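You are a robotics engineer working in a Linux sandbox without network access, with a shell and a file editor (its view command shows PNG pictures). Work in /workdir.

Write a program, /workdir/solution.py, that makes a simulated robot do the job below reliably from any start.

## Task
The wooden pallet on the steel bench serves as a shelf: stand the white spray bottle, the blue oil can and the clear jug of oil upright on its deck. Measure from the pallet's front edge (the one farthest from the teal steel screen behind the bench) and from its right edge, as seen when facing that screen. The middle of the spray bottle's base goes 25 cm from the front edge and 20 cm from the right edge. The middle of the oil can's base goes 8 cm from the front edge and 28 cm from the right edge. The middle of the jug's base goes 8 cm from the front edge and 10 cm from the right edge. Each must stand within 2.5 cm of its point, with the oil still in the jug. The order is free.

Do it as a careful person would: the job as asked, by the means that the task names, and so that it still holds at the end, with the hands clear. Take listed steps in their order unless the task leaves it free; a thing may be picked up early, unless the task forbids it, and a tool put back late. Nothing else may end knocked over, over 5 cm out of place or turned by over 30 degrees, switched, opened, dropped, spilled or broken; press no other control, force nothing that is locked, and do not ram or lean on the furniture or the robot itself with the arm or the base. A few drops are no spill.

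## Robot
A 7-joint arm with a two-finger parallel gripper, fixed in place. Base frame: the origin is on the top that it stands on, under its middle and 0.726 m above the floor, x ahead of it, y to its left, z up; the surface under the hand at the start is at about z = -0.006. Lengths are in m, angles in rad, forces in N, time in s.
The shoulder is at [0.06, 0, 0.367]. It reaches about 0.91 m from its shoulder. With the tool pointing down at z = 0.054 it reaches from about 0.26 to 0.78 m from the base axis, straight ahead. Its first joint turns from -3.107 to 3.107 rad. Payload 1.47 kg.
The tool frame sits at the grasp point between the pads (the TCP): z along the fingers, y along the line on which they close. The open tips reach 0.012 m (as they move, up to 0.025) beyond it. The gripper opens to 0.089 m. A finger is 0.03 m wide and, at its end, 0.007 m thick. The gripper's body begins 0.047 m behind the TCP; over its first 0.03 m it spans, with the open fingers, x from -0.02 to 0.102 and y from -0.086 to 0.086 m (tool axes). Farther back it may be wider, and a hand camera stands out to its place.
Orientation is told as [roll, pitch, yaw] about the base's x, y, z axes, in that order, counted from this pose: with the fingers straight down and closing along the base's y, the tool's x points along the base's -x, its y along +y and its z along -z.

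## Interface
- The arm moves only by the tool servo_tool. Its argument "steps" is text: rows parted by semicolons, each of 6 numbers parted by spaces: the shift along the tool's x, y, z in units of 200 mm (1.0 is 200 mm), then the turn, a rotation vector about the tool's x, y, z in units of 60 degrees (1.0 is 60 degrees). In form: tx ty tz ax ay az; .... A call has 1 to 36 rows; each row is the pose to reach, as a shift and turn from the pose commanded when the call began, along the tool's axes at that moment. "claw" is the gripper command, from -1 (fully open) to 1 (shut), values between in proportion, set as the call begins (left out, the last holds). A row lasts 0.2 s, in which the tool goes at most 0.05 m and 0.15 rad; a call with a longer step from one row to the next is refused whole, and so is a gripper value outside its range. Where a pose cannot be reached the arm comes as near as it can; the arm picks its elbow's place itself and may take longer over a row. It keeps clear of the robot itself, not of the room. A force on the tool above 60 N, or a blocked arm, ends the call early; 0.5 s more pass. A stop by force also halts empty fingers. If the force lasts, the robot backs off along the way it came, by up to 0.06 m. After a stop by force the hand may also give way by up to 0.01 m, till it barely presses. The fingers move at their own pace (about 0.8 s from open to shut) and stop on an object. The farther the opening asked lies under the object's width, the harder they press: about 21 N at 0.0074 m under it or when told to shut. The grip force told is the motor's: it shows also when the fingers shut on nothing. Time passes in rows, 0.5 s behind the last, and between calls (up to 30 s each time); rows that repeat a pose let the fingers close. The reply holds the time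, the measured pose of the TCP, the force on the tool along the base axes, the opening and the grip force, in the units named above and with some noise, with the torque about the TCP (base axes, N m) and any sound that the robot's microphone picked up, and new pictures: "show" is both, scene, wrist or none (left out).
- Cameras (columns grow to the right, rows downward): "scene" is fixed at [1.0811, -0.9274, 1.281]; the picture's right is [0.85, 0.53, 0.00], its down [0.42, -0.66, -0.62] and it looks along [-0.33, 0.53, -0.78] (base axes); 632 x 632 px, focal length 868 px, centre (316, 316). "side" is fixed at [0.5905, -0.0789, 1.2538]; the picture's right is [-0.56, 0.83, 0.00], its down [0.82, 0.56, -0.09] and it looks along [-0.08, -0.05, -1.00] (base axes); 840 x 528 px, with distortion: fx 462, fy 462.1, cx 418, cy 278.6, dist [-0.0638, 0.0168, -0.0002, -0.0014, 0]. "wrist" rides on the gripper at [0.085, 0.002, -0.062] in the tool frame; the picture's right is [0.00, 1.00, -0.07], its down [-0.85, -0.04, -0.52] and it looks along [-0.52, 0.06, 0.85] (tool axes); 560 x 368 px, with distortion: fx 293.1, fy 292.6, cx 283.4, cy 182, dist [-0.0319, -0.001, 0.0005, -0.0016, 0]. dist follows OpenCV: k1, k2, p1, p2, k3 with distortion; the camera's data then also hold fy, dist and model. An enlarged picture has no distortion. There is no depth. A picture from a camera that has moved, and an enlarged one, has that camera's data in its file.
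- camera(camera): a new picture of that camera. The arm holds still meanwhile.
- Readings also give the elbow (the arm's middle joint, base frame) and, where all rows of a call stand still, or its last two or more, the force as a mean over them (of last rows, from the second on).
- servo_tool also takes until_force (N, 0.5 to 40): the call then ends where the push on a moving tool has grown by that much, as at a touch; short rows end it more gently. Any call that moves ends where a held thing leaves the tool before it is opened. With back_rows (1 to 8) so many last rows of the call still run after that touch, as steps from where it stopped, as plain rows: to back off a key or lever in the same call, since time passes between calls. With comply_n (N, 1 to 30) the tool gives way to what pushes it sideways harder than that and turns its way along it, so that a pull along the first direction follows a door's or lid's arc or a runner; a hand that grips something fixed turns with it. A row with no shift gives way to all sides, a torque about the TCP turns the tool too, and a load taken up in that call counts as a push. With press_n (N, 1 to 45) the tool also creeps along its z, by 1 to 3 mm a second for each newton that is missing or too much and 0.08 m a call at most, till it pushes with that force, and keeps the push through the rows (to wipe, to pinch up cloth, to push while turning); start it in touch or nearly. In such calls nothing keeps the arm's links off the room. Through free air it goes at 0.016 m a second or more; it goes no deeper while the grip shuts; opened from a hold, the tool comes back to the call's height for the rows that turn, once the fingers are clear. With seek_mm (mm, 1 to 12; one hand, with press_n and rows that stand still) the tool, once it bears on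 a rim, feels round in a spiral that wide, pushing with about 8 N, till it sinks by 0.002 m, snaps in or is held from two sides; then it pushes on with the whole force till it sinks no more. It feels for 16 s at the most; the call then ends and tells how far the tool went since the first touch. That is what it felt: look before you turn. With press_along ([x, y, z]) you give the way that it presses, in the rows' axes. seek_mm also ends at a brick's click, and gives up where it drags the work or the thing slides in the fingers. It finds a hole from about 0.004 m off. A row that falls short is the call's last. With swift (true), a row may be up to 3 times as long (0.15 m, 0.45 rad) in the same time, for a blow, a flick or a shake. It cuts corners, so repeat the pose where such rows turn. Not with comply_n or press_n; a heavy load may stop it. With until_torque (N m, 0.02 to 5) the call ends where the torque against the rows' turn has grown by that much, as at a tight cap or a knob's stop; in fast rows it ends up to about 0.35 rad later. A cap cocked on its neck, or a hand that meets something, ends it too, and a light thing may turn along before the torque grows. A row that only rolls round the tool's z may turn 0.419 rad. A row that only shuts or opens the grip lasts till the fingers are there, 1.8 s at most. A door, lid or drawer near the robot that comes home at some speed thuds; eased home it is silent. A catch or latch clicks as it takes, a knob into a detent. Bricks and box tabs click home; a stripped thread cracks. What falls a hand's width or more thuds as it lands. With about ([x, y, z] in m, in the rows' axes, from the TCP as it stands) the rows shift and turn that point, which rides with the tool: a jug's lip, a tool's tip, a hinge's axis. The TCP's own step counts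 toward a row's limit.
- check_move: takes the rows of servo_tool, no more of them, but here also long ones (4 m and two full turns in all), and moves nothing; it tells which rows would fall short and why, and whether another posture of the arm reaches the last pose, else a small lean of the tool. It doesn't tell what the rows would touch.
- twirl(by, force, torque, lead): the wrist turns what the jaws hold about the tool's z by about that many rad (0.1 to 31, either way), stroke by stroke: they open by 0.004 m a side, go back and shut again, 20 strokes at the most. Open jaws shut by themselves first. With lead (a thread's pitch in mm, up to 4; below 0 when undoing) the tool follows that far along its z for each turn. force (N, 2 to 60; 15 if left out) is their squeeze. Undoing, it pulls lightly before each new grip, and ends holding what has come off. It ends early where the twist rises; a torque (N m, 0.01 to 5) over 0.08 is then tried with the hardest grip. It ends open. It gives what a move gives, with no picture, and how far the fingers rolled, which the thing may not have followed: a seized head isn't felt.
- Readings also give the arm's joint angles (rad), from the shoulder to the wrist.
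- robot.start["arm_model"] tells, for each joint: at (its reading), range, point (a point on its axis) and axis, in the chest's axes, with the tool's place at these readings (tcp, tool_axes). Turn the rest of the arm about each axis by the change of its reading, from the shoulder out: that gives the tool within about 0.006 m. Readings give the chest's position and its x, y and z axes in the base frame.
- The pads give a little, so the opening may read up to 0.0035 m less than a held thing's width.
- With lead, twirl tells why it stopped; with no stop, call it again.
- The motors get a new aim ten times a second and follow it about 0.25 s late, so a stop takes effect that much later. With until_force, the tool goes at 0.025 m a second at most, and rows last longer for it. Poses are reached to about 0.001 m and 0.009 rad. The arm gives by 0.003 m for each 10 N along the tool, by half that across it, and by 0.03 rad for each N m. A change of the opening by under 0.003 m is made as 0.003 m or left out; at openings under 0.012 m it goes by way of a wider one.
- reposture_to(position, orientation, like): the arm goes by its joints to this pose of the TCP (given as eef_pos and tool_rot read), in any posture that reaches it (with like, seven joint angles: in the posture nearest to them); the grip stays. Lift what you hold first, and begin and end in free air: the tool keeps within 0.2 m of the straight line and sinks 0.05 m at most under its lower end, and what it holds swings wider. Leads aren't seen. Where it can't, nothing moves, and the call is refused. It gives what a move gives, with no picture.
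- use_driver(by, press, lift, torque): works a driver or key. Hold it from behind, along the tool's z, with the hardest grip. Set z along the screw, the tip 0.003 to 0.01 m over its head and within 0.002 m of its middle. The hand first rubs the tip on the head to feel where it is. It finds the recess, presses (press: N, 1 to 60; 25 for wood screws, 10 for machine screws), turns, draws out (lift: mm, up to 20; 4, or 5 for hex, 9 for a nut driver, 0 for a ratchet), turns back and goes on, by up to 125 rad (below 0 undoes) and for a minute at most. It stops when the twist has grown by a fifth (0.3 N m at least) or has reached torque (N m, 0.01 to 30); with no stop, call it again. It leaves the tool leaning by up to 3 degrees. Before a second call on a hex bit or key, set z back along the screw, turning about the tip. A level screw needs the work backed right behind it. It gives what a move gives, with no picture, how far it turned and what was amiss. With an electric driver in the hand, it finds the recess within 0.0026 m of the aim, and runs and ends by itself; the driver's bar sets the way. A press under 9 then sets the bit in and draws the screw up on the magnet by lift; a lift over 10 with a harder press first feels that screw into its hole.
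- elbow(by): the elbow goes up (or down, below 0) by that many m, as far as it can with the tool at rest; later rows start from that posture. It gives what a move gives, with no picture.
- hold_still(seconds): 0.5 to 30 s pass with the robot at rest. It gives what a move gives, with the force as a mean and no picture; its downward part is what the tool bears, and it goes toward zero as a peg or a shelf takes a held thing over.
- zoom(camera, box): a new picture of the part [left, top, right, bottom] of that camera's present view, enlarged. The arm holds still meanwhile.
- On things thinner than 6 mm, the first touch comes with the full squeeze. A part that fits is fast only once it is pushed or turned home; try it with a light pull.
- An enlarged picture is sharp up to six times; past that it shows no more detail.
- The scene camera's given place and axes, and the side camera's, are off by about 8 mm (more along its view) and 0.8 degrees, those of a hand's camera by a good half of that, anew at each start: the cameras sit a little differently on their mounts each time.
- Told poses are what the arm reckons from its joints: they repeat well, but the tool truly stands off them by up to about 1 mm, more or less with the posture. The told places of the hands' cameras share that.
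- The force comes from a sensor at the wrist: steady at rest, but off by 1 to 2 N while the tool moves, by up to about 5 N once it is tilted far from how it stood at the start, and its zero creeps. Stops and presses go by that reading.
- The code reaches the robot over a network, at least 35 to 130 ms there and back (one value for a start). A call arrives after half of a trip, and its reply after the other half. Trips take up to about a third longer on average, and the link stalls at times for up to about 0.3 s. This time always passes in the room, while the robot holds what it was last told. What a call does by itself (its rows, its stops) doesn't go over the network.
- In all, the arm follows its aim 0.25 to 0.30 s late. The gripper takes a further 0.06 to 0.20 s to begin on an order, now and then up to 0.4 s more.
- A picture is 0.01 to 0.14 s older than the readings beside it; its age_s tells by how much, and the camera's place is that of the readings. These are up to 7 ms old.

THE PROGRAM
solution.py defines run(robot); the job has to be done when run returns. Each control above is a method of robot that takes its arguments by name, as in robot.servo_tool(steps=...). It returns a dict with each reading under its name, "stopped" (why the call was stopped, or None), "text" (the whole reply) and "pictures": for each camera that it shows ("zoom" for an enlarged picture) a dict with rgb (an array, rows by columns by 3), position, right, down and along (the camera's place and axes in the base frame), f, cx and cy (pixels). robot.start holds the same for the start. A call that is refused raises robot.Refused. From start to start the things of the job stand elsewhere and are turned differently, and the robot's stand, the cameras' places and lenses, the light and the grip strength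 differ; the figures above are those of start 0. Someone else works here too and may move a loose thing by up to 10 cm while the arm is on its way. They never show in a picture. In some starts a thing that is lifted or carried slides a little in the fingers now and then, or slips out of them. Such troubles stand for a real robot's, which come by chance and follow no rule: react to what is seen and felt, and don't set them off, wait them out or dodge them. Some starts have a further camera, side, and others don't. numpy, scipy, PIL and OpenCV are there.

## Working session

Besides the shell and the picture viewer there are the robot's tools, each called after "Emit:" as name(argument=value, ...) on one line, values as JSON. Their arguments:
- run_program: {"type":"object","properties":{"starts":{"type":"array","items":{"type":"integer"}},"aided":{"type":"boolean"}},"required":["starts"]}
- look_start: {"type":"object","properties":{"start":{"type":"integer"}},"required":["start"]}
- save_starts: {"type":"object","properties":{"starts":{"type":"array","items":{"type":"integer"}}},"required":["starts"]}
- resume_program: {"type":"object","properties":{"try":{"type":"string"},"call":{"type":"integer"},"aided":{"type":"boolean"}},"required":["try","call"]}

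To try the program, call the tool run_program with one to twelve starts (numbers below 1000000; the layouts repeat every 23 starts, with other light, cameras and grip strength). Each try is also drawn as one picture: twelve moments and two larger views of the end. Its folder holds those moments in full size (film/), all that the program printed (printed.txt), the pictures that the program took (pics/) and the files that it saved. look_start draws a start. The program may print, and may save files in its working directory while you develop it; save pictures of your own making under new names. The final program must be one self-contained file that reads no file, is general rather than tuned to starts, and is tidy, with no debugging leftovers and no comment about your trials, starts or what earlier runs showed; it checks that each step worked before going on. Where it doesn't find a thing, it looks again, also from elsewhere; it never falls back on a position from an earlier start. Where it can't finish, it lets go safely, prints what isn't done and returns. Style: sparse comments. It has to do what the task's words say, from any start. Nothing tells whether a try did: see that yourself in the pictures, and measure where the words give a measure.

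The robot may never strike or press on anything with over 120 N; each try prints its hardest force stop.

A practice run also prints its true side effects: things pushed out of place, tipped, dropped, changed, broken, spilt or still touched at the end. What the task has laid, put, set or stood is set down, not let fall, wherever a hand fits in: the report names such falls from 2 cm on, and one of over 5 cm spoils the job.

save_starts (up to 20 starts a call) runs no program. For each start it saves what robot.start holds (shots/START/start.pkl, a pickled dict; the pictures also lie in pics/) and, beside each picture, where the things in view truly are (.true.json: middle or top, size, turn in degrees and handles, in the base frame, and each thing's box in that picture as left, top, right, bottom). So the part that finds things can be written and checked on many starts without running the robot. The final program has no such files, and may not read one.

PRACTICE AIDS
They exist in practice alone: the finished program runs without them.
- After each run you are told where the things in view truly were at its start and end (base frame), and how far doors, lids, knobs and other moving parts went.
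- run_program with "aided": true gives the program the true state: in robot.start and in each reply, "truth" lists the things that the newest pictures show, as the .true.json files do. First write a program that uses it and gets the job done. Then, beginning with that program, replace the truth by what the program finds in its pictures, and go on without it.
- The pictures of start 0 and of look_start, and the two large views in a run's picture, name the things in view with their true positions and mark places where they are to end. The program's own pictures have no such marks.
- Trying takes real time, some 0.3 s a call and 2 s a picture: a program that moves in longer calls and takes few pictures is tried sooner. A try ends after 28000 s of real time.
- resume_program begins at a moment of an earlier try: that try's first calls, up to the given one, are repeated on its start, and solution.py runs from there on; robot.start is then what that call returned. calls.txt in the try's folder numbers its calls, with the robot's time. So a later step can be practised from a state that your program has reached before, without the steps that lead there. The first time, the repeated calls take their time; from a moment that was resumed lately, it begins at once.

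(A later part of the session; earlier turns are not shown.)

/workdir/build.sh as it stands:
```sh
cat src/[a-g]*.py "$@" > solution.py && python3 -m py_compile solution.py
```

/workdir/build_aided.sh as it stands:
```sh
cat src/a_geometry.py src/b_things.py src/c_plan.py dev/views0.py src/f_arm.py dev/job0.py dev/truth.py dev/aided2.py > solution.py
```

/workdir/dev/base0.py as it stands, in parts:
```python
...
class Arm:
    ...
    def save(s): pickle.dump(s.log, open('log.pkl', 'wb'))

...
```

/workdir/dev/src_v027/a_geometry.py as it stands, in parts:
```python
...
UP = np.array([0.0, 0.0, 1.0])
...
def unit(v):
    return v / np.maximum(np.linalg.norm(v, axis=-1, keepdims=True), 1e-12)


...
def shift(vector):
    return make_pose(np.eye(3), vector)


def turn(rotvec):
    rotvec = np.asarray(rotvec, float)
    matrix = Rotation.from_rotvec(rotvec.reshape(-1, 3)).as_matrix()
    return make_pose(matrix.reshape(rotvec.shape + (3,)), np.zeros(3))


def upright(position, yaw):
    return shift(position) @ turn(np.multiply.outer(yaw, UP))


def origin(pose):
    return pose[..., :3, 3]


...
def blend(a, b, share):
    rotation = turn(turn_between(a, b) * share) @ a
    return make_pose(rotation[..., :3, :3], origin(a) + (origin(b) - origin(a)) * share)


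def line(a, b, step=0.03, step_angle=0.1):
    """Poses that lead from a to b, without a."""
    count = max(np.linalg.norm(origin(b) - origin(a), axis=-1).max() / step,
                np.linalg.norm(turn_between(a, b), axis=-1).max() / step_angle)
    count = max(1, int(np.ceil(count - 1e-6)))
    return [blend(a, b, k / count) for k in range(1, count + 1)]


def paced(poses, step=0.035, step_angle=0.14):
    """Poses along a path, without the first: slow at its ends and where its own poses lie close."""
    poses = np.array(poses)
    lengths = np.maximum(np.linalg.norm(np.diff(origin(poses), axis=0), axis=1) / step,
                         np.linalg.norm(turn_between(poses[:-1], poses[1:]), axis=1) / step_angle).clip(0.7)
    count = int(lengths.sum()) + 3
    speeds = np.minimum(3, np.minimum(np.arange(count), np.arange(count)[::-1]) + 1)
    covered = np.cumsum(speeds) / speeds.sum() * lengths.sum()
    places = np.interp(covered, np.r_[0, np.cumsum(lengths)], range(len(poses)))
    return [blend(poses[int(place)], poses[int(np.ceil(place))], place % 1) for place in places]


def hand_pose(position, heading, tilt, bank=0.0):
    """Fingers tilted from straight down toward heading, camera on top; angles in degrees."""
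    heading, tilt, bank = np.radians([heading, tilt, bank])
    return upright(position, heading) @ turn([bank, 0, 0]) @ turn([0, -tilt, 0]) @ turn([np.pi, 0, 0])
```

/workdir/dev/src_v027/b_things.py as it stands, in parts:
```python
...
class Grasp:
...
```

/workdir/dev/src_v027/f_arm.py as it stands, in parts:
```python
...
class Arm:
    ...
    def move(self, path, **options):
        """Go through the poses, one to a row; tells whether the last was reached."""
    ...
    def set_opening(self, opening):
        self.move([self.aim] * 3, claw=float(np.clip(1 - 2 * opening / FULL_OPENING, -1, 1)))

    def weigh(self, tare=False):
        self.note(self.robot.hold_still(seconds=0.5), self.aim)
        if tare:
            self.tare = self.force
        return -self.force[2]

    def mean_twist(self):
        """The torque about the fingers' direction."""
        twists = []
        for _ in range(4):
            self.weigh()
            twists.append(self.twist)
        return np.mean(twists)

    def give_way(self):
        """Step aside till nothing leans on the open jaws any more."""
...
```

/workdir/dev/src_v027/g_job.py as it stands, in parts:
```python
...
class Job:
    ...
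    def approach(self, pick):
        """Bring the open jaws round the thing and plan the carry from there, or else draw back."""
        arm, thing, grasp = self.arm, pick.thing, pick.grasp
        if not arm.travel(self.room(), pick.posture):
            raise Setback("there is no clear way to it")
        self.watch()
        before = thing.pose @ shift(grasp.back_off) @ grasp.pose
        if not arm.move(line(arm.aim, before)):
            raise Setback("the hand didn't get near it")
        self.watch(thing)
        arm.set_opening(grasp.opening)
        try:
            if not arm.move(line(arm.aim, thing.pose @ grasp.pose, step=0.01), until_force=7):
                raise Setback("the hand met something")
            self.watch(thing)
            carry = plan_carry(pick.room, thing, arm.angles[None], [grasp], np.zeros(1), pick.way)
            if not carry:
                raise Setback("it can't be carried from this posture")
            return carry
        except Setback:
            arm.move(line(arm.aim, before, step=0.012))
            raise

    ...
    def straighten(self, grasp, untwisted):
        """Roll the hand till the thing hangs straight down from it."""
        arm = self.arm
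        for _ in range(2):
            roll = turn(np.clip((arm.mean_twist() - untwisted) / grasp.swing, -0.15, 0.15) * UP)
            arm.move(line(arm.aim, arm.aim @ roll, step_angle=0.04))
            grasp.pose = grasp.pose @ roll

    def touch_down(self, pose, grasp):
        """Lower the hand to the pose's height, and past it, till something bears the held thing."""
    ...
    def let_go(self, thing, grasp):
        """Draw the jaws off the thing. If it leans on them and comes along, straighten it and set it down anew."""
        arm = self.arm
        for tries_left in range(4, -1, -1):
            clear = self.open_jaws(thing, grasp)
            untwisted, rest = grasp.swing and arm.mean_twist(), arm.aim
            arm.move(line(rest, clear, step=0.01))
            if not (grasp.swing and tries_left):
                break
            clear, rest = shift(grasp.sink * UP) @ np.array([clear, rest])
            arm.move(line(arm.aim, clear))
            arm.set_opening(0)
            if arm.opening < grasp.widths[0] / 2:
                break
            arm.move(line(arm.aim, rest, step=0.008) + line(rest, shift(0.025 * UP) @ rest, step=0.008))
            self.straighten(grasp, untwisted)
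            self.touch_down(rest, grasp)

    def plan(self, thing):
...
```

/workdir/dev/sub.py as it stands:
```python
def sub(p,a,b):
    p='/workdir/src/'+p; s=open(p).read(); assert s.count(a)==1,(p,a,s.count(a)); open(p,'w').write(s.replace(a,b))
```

Emit:
resume_program(try="027_start2322", call=51, aided=true)

```text
start 2322: the program ran to its end; ended at 282 s after 213 calls; force stops 0; side effects: none; picture: runs/029_start2322/film.png
truly, at the start (base frame, m): spray bottle middle [0.2, 0.364, 0.129], turned -137.0 degrees; front of the pallet top [0.769, 0.252, 0.124], turned -133.0 degrees; oil can middle [0.495, 0.559, 0.086], turned -37.0 degrees; oil jug middle [0.349, 0.171, 0.067], turned -139.0 degrees; spray bottle trigger middle [0.227, 0.389, 0.22], turned to -0.0 degrees (shut 0.0, open 20.0); steel sleeve middle [0.457, 0.055, 0.064], turned 76.0 degrees; steel sleeve middle [0.472, 0.031, 0.07], turned 23.0 degrees
truly, at the end (base frame, m): spray bottle middle [0.815, 0.18, 0.259], turned 158.0 degrees; front of the pallet top [0.769, 0.252, 0.124], turned -133.0 degrees; oil can middle [0.495, 0.559, 0.086], turned -37.0 degrees; oil jug middle [0.349, 0.171, 0.067], turned -139.0 degrees; spray bottle trigger middle [0.849, 0.166, 0.35], turned to -0.0 degrees (shut 0.0, open 20.0); flat cardboard box middle [0.982, -0.011, 0.254], turned -131.0 degrees; empty carton middle [0.986, 0.042, 0.182], turned -121.0 degrees; lined carton right flap middle [0.921, 0.366, 0.231], turned to 256.0 degrees (shut 0.0, open 256.0); steel sleeve middle [0.595, -0.009, 0.065], turned -103.0 degrees; steel sleeve middle [0.659, -0.028, 0.036], turned -104.0 degrees; steel sleeve middle [0.604, 0.012, 0.035], turned -5.0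 degrees; steel sleeve middle [0.637, 0.01, 0.012], turned -14.0 degrees; steel sleeve middle [0.606, -0.015, 0.035], turned -1.0 degrees; paper wrapper middle [1.014, 0.388, 0.159], its own corners [[0.995, 0.343, 0.161], [1.048, 0.421, 0.159], [1.035, 0.434, 0.153], [0.975, 0.359, 0.154]], 29% lying open; steel sleeve middle [0.547, 0.022, 0.06], turned 2.0 degrees; paper wrapper middle [0.963, 0.427, 0.16], its own corners [[0.983, 0.472, 0.164], [0.929, 0.395, 0.163], [0.943, 0.381, 0.15], [1.002, 0.456, 0.152]], 29% lying open
truly, parts that move: spray bottle trigger turns from 0 (shut) to 20 (open) degrees: -0 at the start, -0 to -0 on the way, -0 at the end; lined carton right flap turns from 0 (shut) to 256 (open) degrees: 256 at the start, 256 to 256 on the way, 256 at the end
 0.429] [0.831, 0.186, 0.403] [0.57, 0.82, -0.03]
 [0.8077, 0.1938, 0.3502] 0.0329 F [-0.3, -0.8, -7.5] M [-0.02, 0.06, 0.1] | [0.813, 0.192, 0.285] 143.0 6 [0.144, 0.425] [0.836, 0.184, 0.4] [0.6, 0.8, -0.06]
 [0.8073, 0.1935, 0.3498] 0.0329 F [-0.2, -0.4, -7.6] M [-0.04, -0.02, 0.05] | [0.81, 0.193, 0.284] 142.0 5 [0.145, 0.423] [0.837, 0.182, 0.398] [0.61, 0.79, -0.08]
 [0.8078, 0.1936, 0.3269] 0.0329 F [0.1, -0.8, -3.1] M [0.01, 0.02, 0.08] | [0.811, 0.192, 0.261] 142.0 5 [0.122, 0.4] [0.838, 0.182, 0.375] [0.61, 0.79, -0.07]
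-0.011235955056179803 [0.8073, 0.1933, 0.3272] 0.0452 F [0.0, -1.4, 2.1] M [-0.09, -0.04, 0.03] | [0.814, 0.188, 0.26] 145.0 3 [0.123, 0.397] [0.843, 0.175, 0.374] [0.57, 0.82, -0.05]
 [0.8076, 0.1931, 0.3183] 0.0452 F [0.5, -1.7, 1.6] M [-0.05, -0.03, 0.04] | [0.813, 0.185, 0.26] 149.0 1 [0.124, 0.396] [0.842, 0.171, 0.373] [0.51, 0.86, -0.02]
 [0.8107, 0.1922, 0.3183] 0.0448 F [-1.0, -0.6, 0.1] M [-0.08, 0.02, 0.08] | [0.815, 0.185, 0.26] 149.0 2 [0.124, 0.396] [0.846, 0.17, 0.373] [0.51, 0.86, -0.03]
 [0.8074, 0.1936, 0.3177] 0.0452 F [0.4, -1.5, 0.0] M [-0.06, 0.02, 0.06] | [0.813, 0.185, 0.26] 150.0 1 [0.124, 0.396] [0.842, 0.171, 0.373] [0.5, 0.87, -0.02]
 [0.8107, 0.1917, 0.3181] 0.0448 F [-1.2, -0.4, -0.1] M [-0.06, -0.01, 0.03] | [0.815, 0.184, 0.26] 151.0 1 [0.124, 0.395] [0.845, 0.17, 0.373] [0.49, 0.87, -0.02]
 [0.8077, 0.1933, 0.3181] 0.0452 F [0.5, -1.8, 0.5] M [-0.05, 0.03, 0.09] | [0.813, 0.184, 0.26] 151.0 1 [0.124, 0.395] [0.842, 0.171, 0.373] [0.48, 0.88, -0.02]
 [0.8109, 0.1923, 0.3178] 0.0448 F [-1.0, -0.5, 0.0] M [-0.07, 0.01, 0.05] | [0.816, 0.183, 0.26] 152.0 1 [0.124, 0.396] [0.846, 0.169, 0.373] [0.48, 0.88, -0.02]
 [0.8076, 0.1942, 0.3184] 0.0452 F [0.4, -1.6, 1.0] M [-0.09, 0.01, 0.04] | [0.813, 0.185, 0.26] 152.0 1 [0.124, 0.396] [0.842, 0.171, 0.373] [0.47, 0.88, -0.02]
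 [0.811, 0.1913, 0.3182] 0.0448 F [-1.0, -1.0, -0.1] M [-0.07, 0.01, 0.02] | [0.815, 0.18, 0.259] 157.0 0 [0.124, 0.394] [0.845, 0.168, 0.372] [0.38, 0.92, 0.0]
 [0.7896, 0.1364, 0.3182] 0.0452 F [0.1, -0.8, 0.6] M [-0.07, 0.02, 0.11] | [0.815, 0.18, 0.259] 158.0 0 [0.124, 0.394] [0.845, 0.168, 0.372] [0.38, 0.92, 0.0]
 [0.7899, 0.1364, 0.3233] 0.0452 F [0.2, -0.5, 0.4] M [-0.07, 0.03, 0.11] | [0.815, 0.18, 0.259] 158.0 0 [0.124, 0.394] [0.845, 0.168, 0.372] [0.38, 0.92, 0.0]
1.0 [0.7899, 0.1364, 0.3233] 0.0 F [-0.1, -0.5, 0.2] M [-0.03, -0.01, 0.08] | [0.815, 0.18, 0.259] 158.0 0 [0.124, 0.394] [0.845, 0.168, 0.372] [0.38, 0.92, 0.0]
```

```bash
cd /workdir && cat runs/029_start2322/printed.txt | cut -c1-190 | cat -n | head -50; ls runs/029_start2322/pics | grep wrist.png | head -50 | tr '\n' ' '
```

```text
     1	start [0.8032, 0.1946, 0.3559] 0.0348 F [-0.1, -0.3, -7.3] M [-0.12, -0.13, 0.06] | [0.794, 0.194, 0.279] 162.0 9 [0.135, 0.422] [0.843, 0.187, 0.386] [0.3, 0.95, -0.08]
     2	[[ 0.133  0.933  0.334  0.803]
     3	 [ 0.35  -0.36   0.865  0.195]
     4	 [ 0.927  0.002 -0.374  0.356]
     5	 [ 0.     0.     0.     1.   ]]
     6	 [0.8028, 0.1949, 0.3555] 0.0348 F [-0.4, -0.1, -7.5] M [-0.09, -0.04, 0.02] | [0.804, 0.19, 0.279] 165.0 5 [0.141, 0.416] [0.839, 0.191, 0.391] [0.26, 0.96, -0.09]
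     7	 [0.8027, 0.1947, 0.3559] 0.0348 F [0.1, -0.5, -7.3] M [-0.03, 0.05, 0.11] | [0.809, 0.189, 0.279] 167.0 6 [0.139, 0.419] [0.836, 0.193, 0.393] [0.24, 0.97, -0.09]
     8	 [0.8034, 0.1942, 0.339] 0.0344 F [0.9, -0.6, -2.8] M [0.03, -0.02, 0.09] | [0.809, 0.188, 0.262] 167.0 7 [0.122, 0.402] [0.836, 0.193, 0.376] [0.24, 0.97, -0.1]
     9	-0.011235955056179803 [0.8035, 0.1946, 0.3381] 0.0441 F [0.8, -1.0, -3.5] M [-0.08, 0.0, 0.14] | [0.809, 0.188, 0.262] 164.0 6 [0.122, 0.401] [0.838, 0.191, 0.376] [0.28, 0.96, -0.1]
    10	 [0.8028, 0.1941, 0.3192] 0.0452 F [1.3, -1.3, 1.8] M [-0.11, 0.04, 0.14] | [0.808, 0.181, 0.261] 164.0 4 [0.123, 0.4] [0.836, 0.179, 0.375] [0.28, 0.96, -0.05]
    11	 [0.8068, 0.1927, 0.3184] 0.0452 F [0.8, -1.4, 1.4] M [-0.11, 0.03, 0.11] | [0.81, 0.18, 0.261] 164.0 3 [0.123, 0.398] [0.84, 0.177, 0.374] [0.28, 0.96, -0.05]
    12	 [0.8106, 0.1924, 0.3183] 0.0452 F [0.2, -1.0, 0.4] M [-0.08, 0.01, 0.07] | [0.812, 0.178, 0.26] 164.0 2 [0.124, 0.396] [0.844, 0.173, 0.373] [0.28, 0.96, -0.04]
    13	 [0.8138, 0.1915, 0.318] 0.0448 F [-0.7, -1.0, 0.6] M [-0.06, -0.02, 0.07] | [0.814, 0.177, 0.26] 164.0 2 [0.124, 0.396] [0.847, 0.172, 0.373] [0.27, 0.96, -0.04]
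    14	 [0.8107, 0.1917, 0.3185] 0.0452 F [0.9, -1.4, 0.1] M [-0.06, 0.04, 0.12] | [0.812, 0.178, 0.26] 164.0 2 [0.124, 0.396] [0.844, 0.173, 0.373] [0.27, 0.96, -0.03]
    15	 [0.8139, 0.1912, 0.3182] 0.0448 F [-0.8, -0.8, 0.8] M [-0.11, 0.0, 0.08] | [0.814, 0.177, 0.26] 165.0 2 [0.124, 0.396] [0.847, 0.172, 0.373] [0.27, 0.96, -0.03]
    16	 [0.8105, 0.1914, 0.3187] 0.0452 F [1.1, -1.3, 0.1] M [-0.08, 0.05, 0.14] | [0.812, 0.177, 0.26] 165.0 2 [0.124, 0.396] [0.844, 0.172, 0.373] [0.26, 0.96, -0.03]
    17	 [0.8139, 0.1918, 0.3184] 0.0448 F [-1.1, -0.9, 0.9] M [-0.09, -0.03, 0.05] | [0.814, 0.177, 0.26] 165.0 2 [0.124, 0.396] [0.847, 0.172, 0.373] [0.26, 0.97, -0.03]
    18	 [0.8107, 0.1922, 0.3191] 0.0452 F [0.3, -0.9, 0.0] M [-0.14, 0.05, 0.04] | [0.812, 0.178, 0.26] 165.0 2 [0.124, 0.396] [0.844, 0.173, 0.373] [0.25, 0.97, -0.03]
    19	 [0.8143, 0.1915, 0.3183] 0.0448 F [-0.9, -0.8, 0.4] M [-0.06, -0.02, 0.06] | [0.814, 0.177, 0.26] 165.0 2 [0.124, 0.396] [0.848, 0.172, 0.373] [0.25, 0.97, -0.03]
    20	 [0.8109, 0.1914, 0.3187] 0.0452 F [0.6, -1.1, -0.1] M [-0.06, 0.01, 0.07] | [0.812, 0.177, 0.26] 166.0 2 [0.124, 0.396] [0.844, 0.172, 0.373] [0.25, 0.97, -0.03]
    21	 [0.8142, 0.191, 0.3182] 0.0448 F [-0.9, -0.8, 0.5] M [-0.08, -0.01, 0.06] | [0.814, 0.176, 0.26] 166.0 2 [0.124, 0.396] [0.847, 0.171, 0.373] [0.24, 0.97, -0.03]
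    22	 [0.811, 0.1915, 0.3191] 0.0452 F [0.5, -1.2, 0.0] M [-0.07, 0.02, 0.06] | [0.813, 0.177, 0.26] 166.0 1 [0.124, 0.396] [0.844, 0.172, 0.373] [0.24, 0.97, -0.02]
    23	 [0.8151, 0.1908, 0.3192] 0.0448 F [-1.1, -0.9, 0.1] M [-0.05, -0.01, 0.05] | [0.815, 0.176, 0.26] 167.0 2 [0.124, 0.396] [0.848, 0.171, 0.373] [0.23, 0.97, -0.03]
    24	 [0.8116, 0.1923, 0.3196] 0.0452 F [0.3, -1.5, 2.1] M [-0.11, -0.01, 0.05] | [0.813, 0.177, 0.26] 167.0 2 [0.124, 0.396] [0.845, 0.172, 0.373] [0.23, 0.97, -0.03]
    25	 [0.7892, 0.1374, 0.3179] 0.0452 F [0.8, -0.5, -1.4] M [-0.03, 0.07, 0.13] | [0.799, 0.142, 0.261] 167.0 14 [0.121, 0.402] [0.819, 0.11, 0.373] [0.21, 0.95, 0.24]
    26	 [0.7896, 0.1372, 0.3245] 0.0452 F [0.7, -0.6, -0.4] M [-0.03, 0.04, 0.09] | [0.8, 0.144, 0.261] 167.0 13 [0.121, 0.402] [0.821, 0.113, 0.373] [0.21, 0.95, 0.23]
    27	1.0 [0.789, 0.1363, 0.3256] 0.0365 F [-1.0, -1.0, 3.1] M [-0.09, 0.42, 0.1] | [0.797, 0.144, 0.262] 167.0 14 [0.121, 0.403] [0.816, 0.113, 0.374] [0.21, 0.95, 0.23]
    28	 [0.8108, 0.1938, 0.3467] 0.0355 F [0.0, -0.4, -7.8] M [0.16, -0.08, 0.1] | [0.807, 0.176, 0.272] 163.0 6 [0.134, 0.409] [0.842, 0.177, 0.384] [0.3, 0.95, -0.1]
    29	 [0.8107, 0.1929, 0.3471] 0.0355 F [-0.2, -0.5, -7.7] M [0.1, -0.04, 0.09] | [0.807, 0.175, 0.272] 162.0 6 [0.135, 0.409] [0.842, 0.177, 0.385] [0.3, 0.95, -0.1]
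    30	 [0.8108, 0.1932, 0.3475] 0.0355 F [0.2, -0.7, -7.5] M [0.1, -0.03, 0.13] | [0.808, 0.176, 0.272] 163.0 6 [0.135, 0.41] [0.842, 0.177, 0.385] [0.3, 0.95, -0.11]
    31	 [0.8114, 0.1931, 0.3358] 0.0355 F [0.0, -0.7, -2.9] M [0.01, -0.01, 0.1] | [0.808, 0.175, 0.261] 162.0 6 [0.123, 0.398] [0.842, 0.177, 0.373] [0.3, 0.95, -0.11]
    32	-0.011235955056179803 [0.8111, 0.1926, 0.3361] 0.0452 F [-0.5, -0.7, 0.1] M [-0.08, -0.04, 0.07] | [0.81, 0.175, 0.261] 163.0 6 [0.123, 0.399] [0.846, 0.176, 0.373] [0.3, 0.95, -0.11]
    33	 [0.8111, 0.1922, 0.3193] 0.0452 F [-0.7, -0.9, 0.3] M [-0.08, 0.01, 0.08] | [0.809, 0.175, 0.261] 163.0 6 [0.123, 0.398] [0.844, 0.177, 0.373] [0.29, 0.95, -0.11]
    34	 [0.8074, 0.1933, 0.3194] 0.0452 F [0.5, -1.1, 0.9] M [-0.11, 0.03, 0.11] | [0.807, 0.175, 0.261] 163.0 6 [0.123, 0.398] [0.841, 0.176, 0.373] [0.29, 0.95, -0.1]
    35	 [0.7854, 0.1387, 0.3191] 0.0452 F [0.5, -0.2, 0.4] M [-0.1, 0.03, 0.1] | [0.794, 0.141, 0.261] 163.0 10 [0.122, 0.401] [0.816, 0.114, 0.374] [0.28, 0.95, 0.16]
    36	 [0.7862, 0.1376, 0.3248] 0.0456 F [1.2, -0.3, 1.2] M [-0.08, 0.02, 0.11] | [0.796, 0.146, 0.261] 163.0 7 [0.122, 0.4] [0.821, 0.124, 0.374] [0.29, 0.95, 0.12]
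    37	1.0 [0.7844, 0.14, 0.3257] 0.0369 F [-0.8, 0.2, 3.6] M [0.16, 0.43, 0.13] | [0.793, 0.148, 0.262] 161.0 7 [0.122, 0.402] [0.815, 0.129, 0.376] [0.32, 0.94, 0.1]
    38	 [0.8074, 0.1931, 0.3497] 0.0329 F [0.2, -0.5, -7.6] M [0.01, 0.14, 0.11] | [0.82, 0.189, 0.286] 146.0 11 [0.142, 0.429] [0.831, 0.186, 0.403] [0.57, 0.82, -0.03]
    39	 [0.8077, 0.1938, 0.3502] 0.0329 F [-0.3, -0.8, -7.5] M [-0.02, 0.06, 0.1] | [0.813, 0.192, 0.285] 143.0 6 [0.144, 0.425] [0.836, 0.184, 0.4] [0.6, 0.8, -0.06]
    40	 [0.8073, 0.1935, 0.3498] 0.0329 F [-0.2, -0.4, -7.6] M [-0.04, -0.02, 0.05] | [0.81, 0.193, 0.284] 142.0 5 [0.145, 0.423] [0.837, 0.182, 0.398] [0.61, 0.79, -0.08]
    41	 [0.8078, 0.1936, 0.3269] 0.0329 F [0.1, -0.8, -3.1] M [0.01, 0.02, 0.08] | [0.811, 0.192, 0.261] 142.0 5 [0.122, 0.4] [0.838, 0.182, 0.375] [0.61, 0.79, -0.07]
    42	-0.011235955056179803 [0.8073, 0.1933, 0.3272] 0.0452 F [0.0, -1.4, 2.1] M [-0.09, -0.04, 0.03] | [0.814, 0.188, 0.26] 145.0 3 [0.123, 0.397] [0.843, 0.175, 0.374] [0.57, 0.82, -0.05]
    43	 [0.8076, 0.1931, 0.3183] 0.0452 F [0.5, -1.7, 1.6] M [-0.05, -0.03, 0.04] | [0.813, 0.185, 0.26] 149.0 1 [0.124, 0.396] [0.842, 0.171, 0.373] [0.51, 0.86, -0.02]
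    44	 [0.8107, 0.1922, 0.3183] 0.0448 F [-1.0, -0.6, 0.1] M [-0.08, 0.02, 0.08] | [0.815, 0.185, 0.26] 149.0 2 [0.124, 0.396] [0.846, 0.17, 0.373] [0.51, 0.86, -0.03]
    45	 [0.8074, 0.1936, 0.3177] 0.0452 F [0.4, -1.5, 0.0] M [-0.06, 0.02, 0.06] | [0.813, 0.185, 0.26] 150.0 1 [0.124, 0.396] [0.842, 0.171, 0.373] [0.5, 0.87, -0.02]
    46	 [0.8107, 0.1917, 0.3181] 0.0448 F [-1.2, -0.4, -0.1] M [-0.06, -0.01, 0.03] | [0.815, 0.184, 0.26] 151.0 1 [0.124, 0.395] [0.845, 0.17, 0.373] [0.49, 0.87, -0.02]
    47	 [0.8077, 0.1933, 0.3181] 0.0452 F [0.5, -1.8, 0.5] M [-0.05, 0.03, 0.09] | [0.813, 0.184, 0.26] 151.0 1 [0.124, 0.395] [0.842, 0.171, 0.373] [0.48, 0.88, -0.02]
    48	 [0.8109, 0.1923, 0.3178] 0.0448 F [-1.0, -0.5, 0.0] M [-0.07, 0.01, 0.05] | [0.816, 0.183, 0.26] 152.0 1 [0.124, 0.396] [0.846, 0.169, 0.373] [0.48, 0.88, -0.02]
    49	 [0.8076, 0.1942, 0.3184] 0.0452 F [0.4, -1.6, 1.0] M [-0.09, 0.01, 0.04] | [0.813, 0.185, 0.26] 152.0 1 [0.124, 0.396] [0.842, 0.171, 0.373] [0.47, 0.88, -0.02]
    50	 [0.811, 0.1913, 0.3182] 0.0448 F [-1.0, -1.0, -0.1] M [-0.07, 0.01, 0.02] | [0.815, 0.18, 0.259] 157.0 0 [0.124, 0.394] [0.845, 0.168, 0.372] [0.38, 0.92, 0.0]
070_wrist.png 079_wrist.png 086_wrist.png 090_wrist.png 094_wrist.png 097_wrist.png 101_wrist.png 105_wrist.png 109_wrist.png 113_wrist.png 117_wrist.png 121_wrist.png 125_wrist.png 129_wrist.png 133_wrist.png 137_wrist.png 141_wrist.png 145_wrist.png 149_wrist.png 153_wrist.png 160_wrist.png 163_wrist.png 166_wrist.png 169_wrist.png 176_wrist.png 183_wrist.png 187_wrist.png 191_wrist.png 194_wrist.png 198_wrist.png 206_wrist.png 209_wrist.png 212_wrist.png 215_wrist.png 222_wrist.png 229_wrist.png 233_wrist.png 237_wrist.png 240_wrist.png 244_wrist.png 248_wrist.png 252_wrist.png 256_wrist.png 260_wrist.png 264_wrist.png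 268_wrist.png 276_wrist.png 279_wrist.png 282_wrist.png 
```

```bash
cd /workdir && python3 -c "
from PIL import Image
ns=['runs/027_start2322/pics/057_wrist.png']+['runs/029_start2322/pics/%s_wrist.png'%n for n in ['070','086','094','097','153','160','166','191']]
W=Image.new('RGB',(1680,1104))
for i,n in enumerate(ns): W.paste(Image.open(n),(560*(i%3),368*(i//3)))
W.save('v/a.png')"
```

```text
(no output)
```

View /workdir/v/a.png

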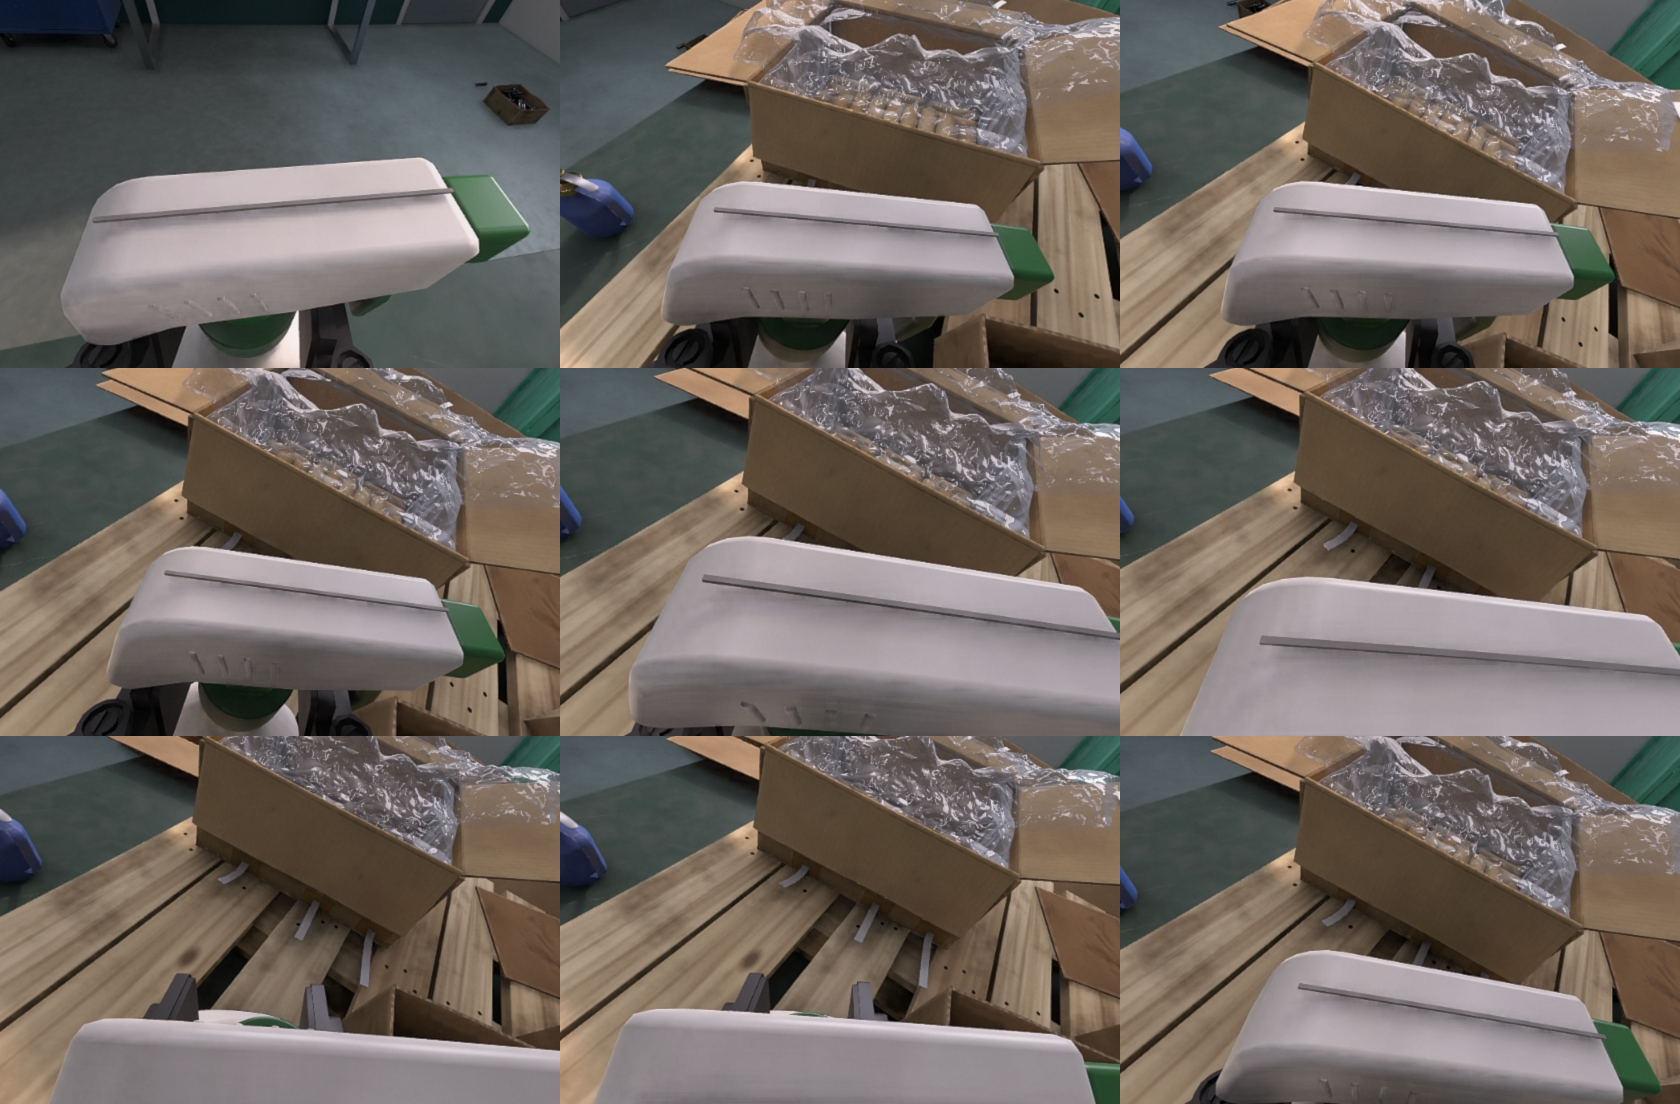

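```bash
cd /workdir && cat > dev/relexp2.py <<'E'

np.set_printoptions(precision=3, suppress=True, linewidth=170)
def run(robot):
    out = open('notes.txt', 'w')
    def truth():
        o = robot.camera(camera='scene'); t = {t['name']: t for t in o['truth']}
        return t['spray bottle']
    class R:
        Refused = robot.Refused
        def __getattr__(s, n): return getattr(robot, n)
    r = R(); r.start = dict(robot.start); r.start.update(robot.hold_still(seconds=.5)); r.start['pictures'] = robot.camera(camera='wrist')['pictures']
    job = Job(r); arm = job.arm
    job.pallet = upright([0.487, 0.22, 0.124], np.radians(-132.9))
    b = job.bottle; b.pose = np.eye(4)
    def mk(heading, tilt):
        pose = hand_pose([0.0015, 0, (0.19 + 0.00017 * tilt)], -heading, tilt)
        return Grasp(pose @ shift(-0.003 * UP), -0.06 * unit(pose[:3, 2] * [1, 1, 0]), 0.045, (0.022, 0.04), 0, sink=0.006, swing=1.1)
    def saw(rest, clear, step, amp, rep=1):
        ps = line(rest, clear, step=step)
        return [shift(amp * UP * ((len(ps) - 1 - k) // rep % 2)) @ p for k, p in enumerate(ps)]
    for heading, tilt, pitch, roll, method in CASES:
        arm.set_opening(0.045)
        t = truth()
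        if t['tilt'] > 1: print('stuck or fallen', t, file=out); return
        b.pose = upright([*t['centre'][:2], 0.124], np.radians(t['yaw'])) @ shift([0.0015, 0, 0])
        g = mk(heading, tilt)
        arm.move(line(arm.aim, b.pose @ shift(g.back_off) @ g.pose) + line(b.pose @ shift(g.back_off) @ g.pose, b.pose @ g.pose, step=0.01))
        arm.set_opening(0)
        down = upright([0.805, 0.19, 0.124], np.radians(69 + heading)) @ g.pose
        fwd = unit(down[:3, 2] * [1, 1, 0])
        down[:3, :3] = turn(np.radians(pitch) * np.cross(UP, fwd) + np.radians(roll) * fwd)[:3, :3] @ down[:3, :3]
        up = shift(0.012 * UP)
        arm.move(line(arm.aim, up @ arm.aim) + line(up @ arm.aim, up @ down, step=0.01, step_angle=0.05))
        job.touch_down(down, g)
        t0 = truth()
        arm.set_opening(g.opening)
        arm.move(line(arm.aim, shift((down[2, 3] - arm.aim[2, 3] - 0.006) * UP) @ arm.aim, step=0.005), until_force=15)
        n0 = robot.hold_still(seconds=.5)['time']; arm.give_way(); n1 = robot.hold_still(seconds=.5)['time']
        t1 = truth()
        rest = arm.aim; clear = shift(-0.045 * fwd) @ rest
        arm.move({'plain': line(rest, clear, step=0.01), 'saw': saw(rest, clear, 0.002, 0.008), 'saw2': saw(rest, clear, 0.0015, 0.008, 2)}[method])
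        t2 = truth(); t3 = t2
        if t2['tilt'] > 0:
            mid = blend(rest, clear, .4)
            arm.move(line(arm.aim, mid, step=0.01)); arm.move(saw(mid, clear, 0.0005, 0.008, 2)); t3 = truth()
        arm.move(saw(arm.aim, shift(-0.02 * fwd) @ arm.aim, 0.002, 0.008, 2))
        print(heading, tilt, pitch, roll, method, '| down', t0['tilt'], 'open', t1['tilt'], 'give %.0f s' % (n1 - n0), 'back', t2['tilt'], 'after', t3['tilt'], file=out, flush=True)
CASES = [(100, 68, p, r, m) for m in ('saw2', 'saw', 'plain') for p, r in ((-6, 0), (-8, 4), (4, 0), (7, 3), (7, -4))]
E
sh build.sh dev/relexp2.py; tail -1 runs/029_start2322/calls.txt
```

```text
264 281.8 s camera
```

Emit:
resume_program(try="029_start2322", call=262, aided=true)

```text
start 2322: the program ran to its end; ended at 763 s after 344 calls; force stops 0; side effects: spray is still touched; picture: runs/030_start2322/film.png
truly, at the start (base frame, m): spray bottle middle [0.2, 0.364, 0.129], turned -137.0 degrees; front of the pallet top [0.769, 0.252, 0.124], turned -133.0 degrees; oil can middle [0.495, 0.559, 0.086], turned -37.0 degrees; oil jug middle [0.349, 0.171, 0.067], turned -139.0 degrees; spray bottle trigger middle [0.227, 0.389, 0.22], turned to -0.0 degrees (shut 0.0, open 20.0); steel sleeve middle [0.457, 0.055, 0.064], turned 76.0 degrees; steel sleeve middle [0.472, 0.031, 0.07], turned 23.0 degrees
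truly, at the end (base frame, m): spray bottle middle [0.809, 0.154, 0.259], turned 161.0 degrees; front of the pallet top [0.769, 0.252, 0.124], turned -133.0 degrees; oil can middle [0.495, 0.559, 0.086], turned -37.0 degrees; oil jug middle [0.349, 0.171, 0.067], turned -139.0 degrees; spray bottle trigger middle [0.844, 0.142, 0.35], turned to -0.0 degrees (shut 0.0, open 20.0); flat cardboard box middle [0.982, -0.011, 0.254], turned -131.0 degrees; empty carton middle [0.986, 0.042, 0.182], turned -121.0 degrees; lined carton right flap middle [0.921, 0.366, 0.231], turned to 256.0 degrees (shut 0.0, open 256.0); steel sleeve middle [0.595, -0.009, 0.065], turned -103.0 degrees; steel sleeve middle [0.659, -0.028, 0.036], turned -104.0 degrees; steel sleeve middle [0.604, 0.012, 0.035], turned -5.0 degrees; steel sleeve middle [0.637, 0.01, 0.012], turned -14.0 degrees; steel sleeve middle [0.606, -0.015, 0.035], turned -1.0 degrees; steel sleeve middle [0.547, 0.022, 0.06], turned 2.0 degrees; steel sleeve middle [0.599, -0.038, 0.049], turned 19.0 degrees; steel sleeve middle [0.536, -0.001, 0.075], turned -79.0 degrees
truly, parts that move: spray bottle trigger turns from 0 (shut) to 20 (open) degrees: -0 at the start, -0 to -0 on the way, -0 at the end; lined carton right flap turns from 0 (shut) to 256 (open) degrees: 256 at the start, 256 to 256 on the way, 256 at the end
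```

```bash
cd /workdir && cat runs/030_start2322/notes.txt
```

```text
100 68 -6 0 saw2 | down 6 open 0 give 2 s back 0 after 0
100 68 -8 4 saw2 | down 9 open 6 give 4 s back 0 after 0
100 68 4 0 saw2 | down 4 open 0 give 4 s back 0 after 0
100 68 7 3 saw2 | down 7 open 3 give 8 s back 0 after 0
100 68 7 -4 saw2 | down 8 open 5 give 4 s back 0 after 0
100 68 -6 0 saw | down 6 open 0 give 2 s back 0 after 0
100 68 -8 4 saw | down 8 open 6 give 2 s back 0 after 0
100 68 4 0 saw | down 4 open 0 give 4 s back 0 after 0
100 68 7 3 saw | down 8 open 6 give 5 s back 0 after 0
100 68 7 -4 saw | down 9 open 7 give 6 s back 0 after 0
100 68 -6 0 plain | down 7 open 0 give 14 s back 0 after 0
100 68 -8 4 plain | down 7 open 3 give 4 s back 1 after 0
100 68 4 0 plain | down 9 open 3 give 14 s back 0 after 0
100 68 7 3 plain | down 12 open 8 give 12 s back 6 after 0
100 68 7 -4 plain | down 8 open 5 give 4 s back 7 after 0
```

```bash
cd /workdir && python3 - <<'E'
exec(open('dev/sub.py').read())
sub('g_job.py','''            untwisted, rest = grasp.swing and arm.mean_twist(), arm.aim
            arm.move(line(rest, clear, step=0.01))
            if not (grasp.swing and tries_left):
                break
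            clear, rest = shift(grasp.sink * UP) @ np.array([clear, rest])
            arm.move(line(arm.aim, clear))
            arm.set_opening(0)
            if arm.opening < grasp.widths[0] / 2:
                break
            arm.move(line(arm.aim, rest, step=0.008) + line(rest, shift(0.025 * UP) @ rest, step=0.008))
            self.straighten(grasp, untwisted)
            self.touch_down(rest, grasp)
''','''            if not grasp.swing:
                arm.move(line(arm.aim, clear, step=0.01))
                return
            untwisted, halfway = arm.mean_twist(), shift(grasp.sink * UP) @ blend(arm.aim, clear, 0.5)
            arm.move(sawing(arm.aim, clear))
            if not tries_left or arm.feel_width() < grasp.widths[0] + 0.004:
                return
            arm.set_opening(0)
            if arm.move(paced([arm.aim, halfway, shift(0.025 * UP) @ halfway], step=0.008)):
                self.straighten(grasp, untwisted)
                self.touch_down(halfway, grasp)
''')
sub('f_arm.py','''    def weigh(self, tare=False):''','''    def feel_width(self):
        """The width of what lies between the jaws, which open again afterwards."""
        opening = self.opening
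        self.set_opening(0)
        width = self.opening
        self.set_opening(opening)
        return width

    def weigh(self, tare=False):''')
sub('a_geometry.py','''def paced(''','''def sawing(a, b, stroke=0.008):
    """Poses that lead slowly from a to just over b, up and down, so that friction drags nothing along."""
    poses = line(a, b, step=0.0013)
    return [shift(stroke * ((len(poses) - k + 1) // 2 % 2) * UP) @ pose for k, pose in enumerate(poses)]


def paced(''')
E
cat > dev/relexp3.py <<'E'

np.set_printoptions(precision=3, suppress=True, linewidth=170)
def run(robot):
    out = open('notes.txt', 'w')
    def truth():
        o = robot.camera(camera='scene'); t = {t['name']: t for t in o['truth']}
        return t['spray bottle']
    class R:
        Refused = robot.Refused
        def __getattr__(s, n): return getattr(robot, n)
    r = R(); r.start = dict(robot.start); r.start.update(robot.hold_still(seconds=.5)); r.start['pictures'] = robot.camera(camera='wrist')['pictures']
    job = Job(r); arm = job.arm
    job.pallet = upright([0.487, 0.22, 0.124], np.radians(-132.9))
    b = job.bottle; b.pose = np.eye(4)
    felt = []; fw = arm.feel_width
    def fw2():
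        t = truth(); w = fw(); felt.append((t['tilt'], w)); return w
    arm.feel_width = fw2
    def mk(heading, tilt):
        pose = hand_pose([0.0015, 0, (0.19 + 0.00017 * tilt)], -heading, tilt)
        return Grasp(pose @ shift(-0.003 * UP), -0.06 * unit(pose[:3, 2] * [1, 1, 0]), 0.045, (0.022, 0.04), 0, sink=0.006, swing=1.1)
    g = mk(100, 68)
    down = arm.tool.copy(); down[2, 3] = 0.122 + g.pose[2, 3]
    job.straighten(g, 0.015); job.touch_down(down, g); job.let_go(b, g)
    t = truth(); print('real', felt, t['tilt'], t['centre'], file=out, flush=True)
    for heading, tilt, pitch, roll in CASES:
        felt.clear()
        if t['tilt'] > 1: print('stuck or fallen', t, file=out); return
        b.pose = upright([*t['centre'][:2], 0.124], np.radians(t['yaw'])) @ shift([0.0015, 0, 0])
        g = mk(heading, tilt)
        arm.move(line(arm.aim, b.pose @ shift(g.back_off) @ g.pose) + line(b.pose @ shift(g.back_off) @ g.pose, b.pose @ g.pose, step=0.01))
        arm.set_opening(0)
        down = upright([0.805, 0.19, 0.124], np.radians(69 + heading)) @ g.pose
        fwd = unit(down[:3, 2] * [1, 1, 0])
        down[:3, :3] = turn(np.radians(pitch) * np.cross(UP, fwd) + np.radians(roll) * fwd)[:3, :3] @ down[:3, :3]
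        up = shift(0.012 * UP)
        arm.move(line(arm.aim, up @ arm.aim) + line(up @ arm.aim, up @ down, step=0.01, step_angle=0.05))
        g.pose = np.linalg.inv(upright([0.805, 0.19, 0.124], np.radians(69 + heading))) @ down
        job.touch_down(down, g)
        t0 = truth()
        job.let_go(b, g); t = truth()
        print(heading, tilt, pitch, roll, '| down', t0['tilt'], felt, 'after', t['tilt'], t['centre'], file=out, flush=True)
CASES = [(h, t, p, r) for h, t in ((100, 68), (85, 88), (115, 78), (85, 55)) for p, r in ((-8, 4), (7, 3), (7, -4), (10, 0), (3, 10), (3, -10))]
E
sh build.sh dev/relexp3.py
```

```text
(no output)
```

Emit:
resume_program(try="027_start2322", call=51, aided=true)

```text
start 2322: the program ran to its end; ended at 169 s after 30 calls; force stops 0; side effects: spray is still touched; picture: runs/031_start2322/film.png
truly, at the start (base frame, m): spray bottle middle [0.2, 0.364, 0.129], turned -137.0 degrees; front of the pallet top [0.769, 0.252, 0.124], turned -133.0 degrees; oil can middle [0.495, 0.559, 0.086], turned -37.0 degrees; oil jug middle [0.349, 0.171, 0.067], turned -139.0 degrees; spray bottle trigger middle [0.227, 0.389, 0.22], turned to -0.0 degrees (shut 0.0, open 20.0); steel sleeve middle [0.457, 0.055, 0.064], turned 76.0 degrees; steel sleeve middle [0.472, 0.031, 0.07], turned 23.0 degrees
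truly, at the end (base frame, m): spray bottle middle [0.809, 0.16, 0.261], turned 149.0 degrees; front of the pallet top [0.769, 0.252, 0.124], turned -133.0 degrees; oil can middle [0.495, 0.559, 0.086], turned -37.0 degrees; oil jug middle [0.349, 0.171, 0.067], turned -139.0 degrees; spray bottle trigger middle [0.838, 0.146, 0.353], turned to -0.0 degrees (shut 0.0, open 20.0); flat cardboard box middle [0.982, -0.011, 0.254], turned -131.0 degrees; empty carton middle [0.986, 0.042, 0.182], turned -121.0 degrees; lined carton right flap middle [0.921, 0.366, 0.231], turned to 256.0 degrees (shut 0.0, open 256.0); steel sleeve middle [0.595, -0.009, 0.065], turned -103.0 degrees; steel sleeve middle [0.659, -0.028, 0.036], turned -104.0 degrees; steel sleeve middle [0.604, 0.012, 0.035], turned -5.0 degrees; steel sleeve middle [0.637, 0.01, 0.012], turned -14.0 degrees; steel sleeve middle [0.606, -0.015, 0.035], turned -1.0 degrees; steel sleeve middle [0.547, 0.022, 0.06], turned 2.0 degrees; paper wrapper middle [1.014, 0.388, 0.159], its own corners [[0.995, 0.343, 0.161], [1.048, 0.421, 0.159], [1.035, 0.434, 0.153], [0.975, 0.359, 0.154]], 29% lying open; steel sleeve middle [0.599, -0.038, 0.049], turned 19.0 degrees
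truly, parts that move: spray bottle trigger turns from 0 (shut) to 20 (open) degrees: -0 at the start, -0 to -0 on the way, -0 at the end; lined carton right flap turns from 0 (shut) to 256 (open) degrees: 256 at the start, 256 to 256 on the way, 256 at the end
```

```bash
cd /workdir && cat runs/031_start2322/notes.txt
```

```text
real [(2, 0.0249)] 3 [0.809, 0.16, 0.261]
stuck or fallen {'name': 'spray bottle', 'centre': [0.809, 0.16, 0.261], 'size': [0.111, 0.058, 0.27], 'yaw': 149.0, 'tilt': 3, 'foot_top_z': [0.123, 0.399]}
```

View /workdir/runs/031_start2322/film.png

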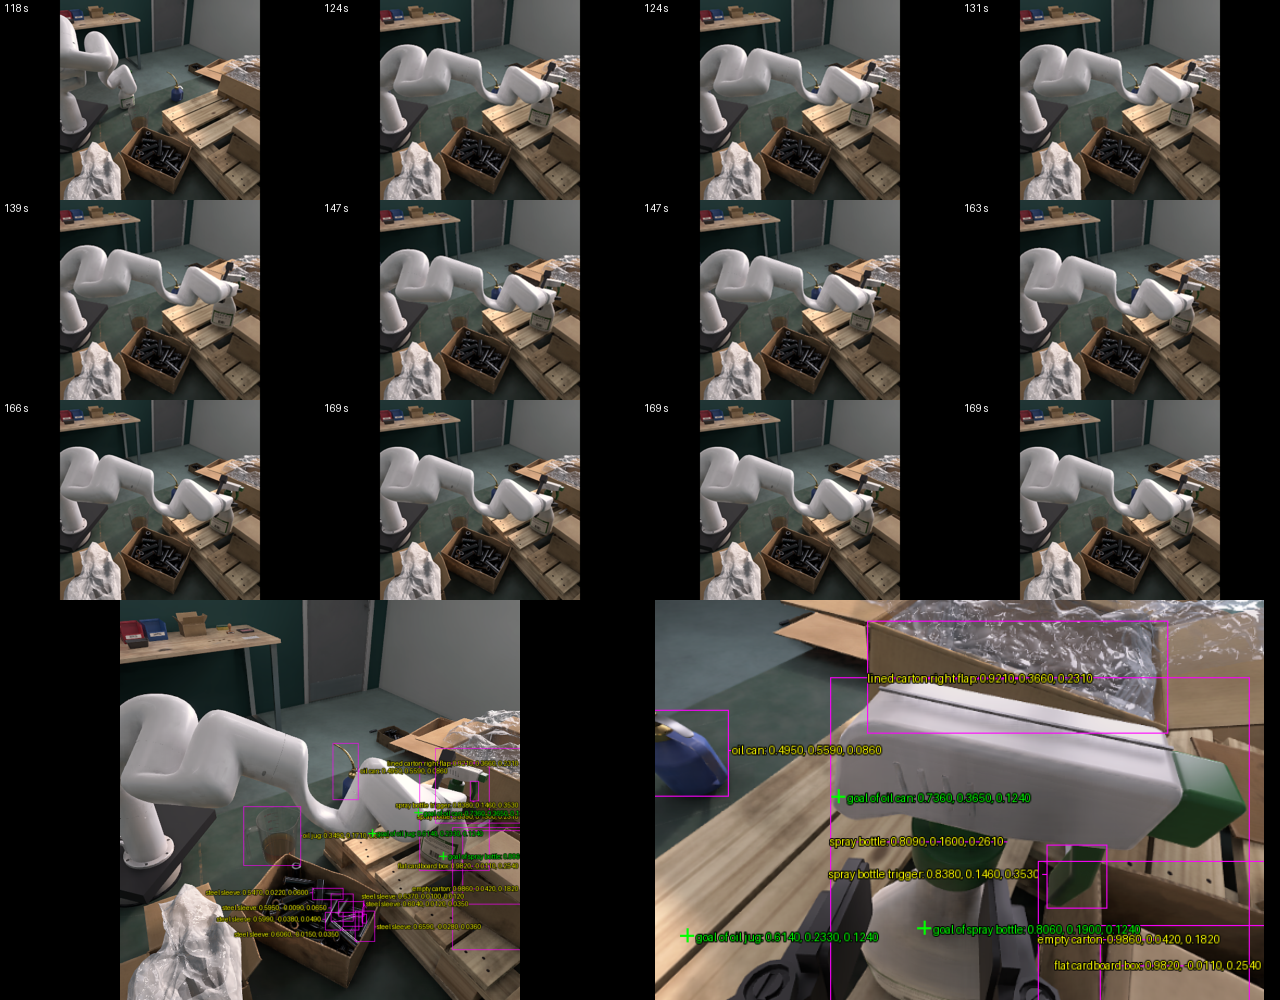

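```bash
cd /workdir && tail -32 runs/031_start2322/calls.txt | tr '\n' ';'; ls runs/031_start2322 runs/031_start2322/pics | tail -12
```

```text
50 117.7 s servo_tool;51 124.0 s servo_tool;52 125.1 s hold_still;53 125.2 s camera;54 128.7 s hold_still;55 129.8 s hold_still;56 130.9 s hold_still;57 132.0 s hold_still;58 133.2 s servo_tool;59 134.3 s hold_still;60 135.4 s hold_still;61 136.6 s hold_still;62 137.7 s hold_still;63 138.5 s servo_tool;64 139.7 s hold_still;65 141.7 s servo_tool;66 142.8 s hold_still;67 144.9 s servo_tool;68 147.2 s servo_tool;69 148.3 s hold_still;70 149.2 s servo_tool;71 150.3 s hold_still;72 151.4 s hold_still;73 152.5 s hold_still;74 153.7 s hold_still;75 154.8 s hold_still;76 162.6 s servo_tool;77 165.5 s servo_tool;78 165.6 s camera;79 167.5 s servo_tool;80 168.9 s servo_tool;81 169.1 s camera;notes.txt
pics
printed.txt
solution.py

runs/031_start2322/pics:
070_wrist.json
070_wrist.png
099_scene.json
099_scene.png
102_scene.json
102_scene.png
```

```bash
cd /workdir && python3 - <<'E'
exec(open('dev/sub.py').read())
sub('g_job.py','''        arm.set_opening(grasp.opening)
        if grasp.sink:
            arm.move(line(arm.aim, shift(-(slid + grasp.sink) * held[:3, 2]) @ arm.aim, step=0.005), until_force=15)
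            arm.give_way()
        return shift(held[:3, :3] @ grasp.back_off) @ arm.aim
''','''        back_off = held[:3, :3] @ grasp.back_off
        arm.set_opening(grasp.opening)
        if grasp.sink:
            sunk = shift(-(slid + grasp.sink) * held[:3, 2]) @ arm.aim
            if grasp.swing:
                sunk = shift(slid * unit(back_off)) @ sunk @ turn(np.arctan(sunk[2, 1] / sunk[2, 0]) * UP)
            arm.move(line(arm.aim, sunk, step=0.005), until_force=15)
            arm.give_way()
        return shift(back_off) @ arm.aim
''')
sub('g_job.py','''            if not tries_left or arm.feel_width() < grasp.widths[0] + 0.004:
                return
''','''            width = arm.feel_width()
            if width < grasp.widths[0] + 0.004 or not tries_left:
                if width > 0.002:
                    arm.move(sawing(clear, shift((origin(clear) - origin(halfway)) * [1, 1, 0]) @ clear))
                return
''')
E
sh build.sh dev/relexp3.py
```

```text
(no output)
```

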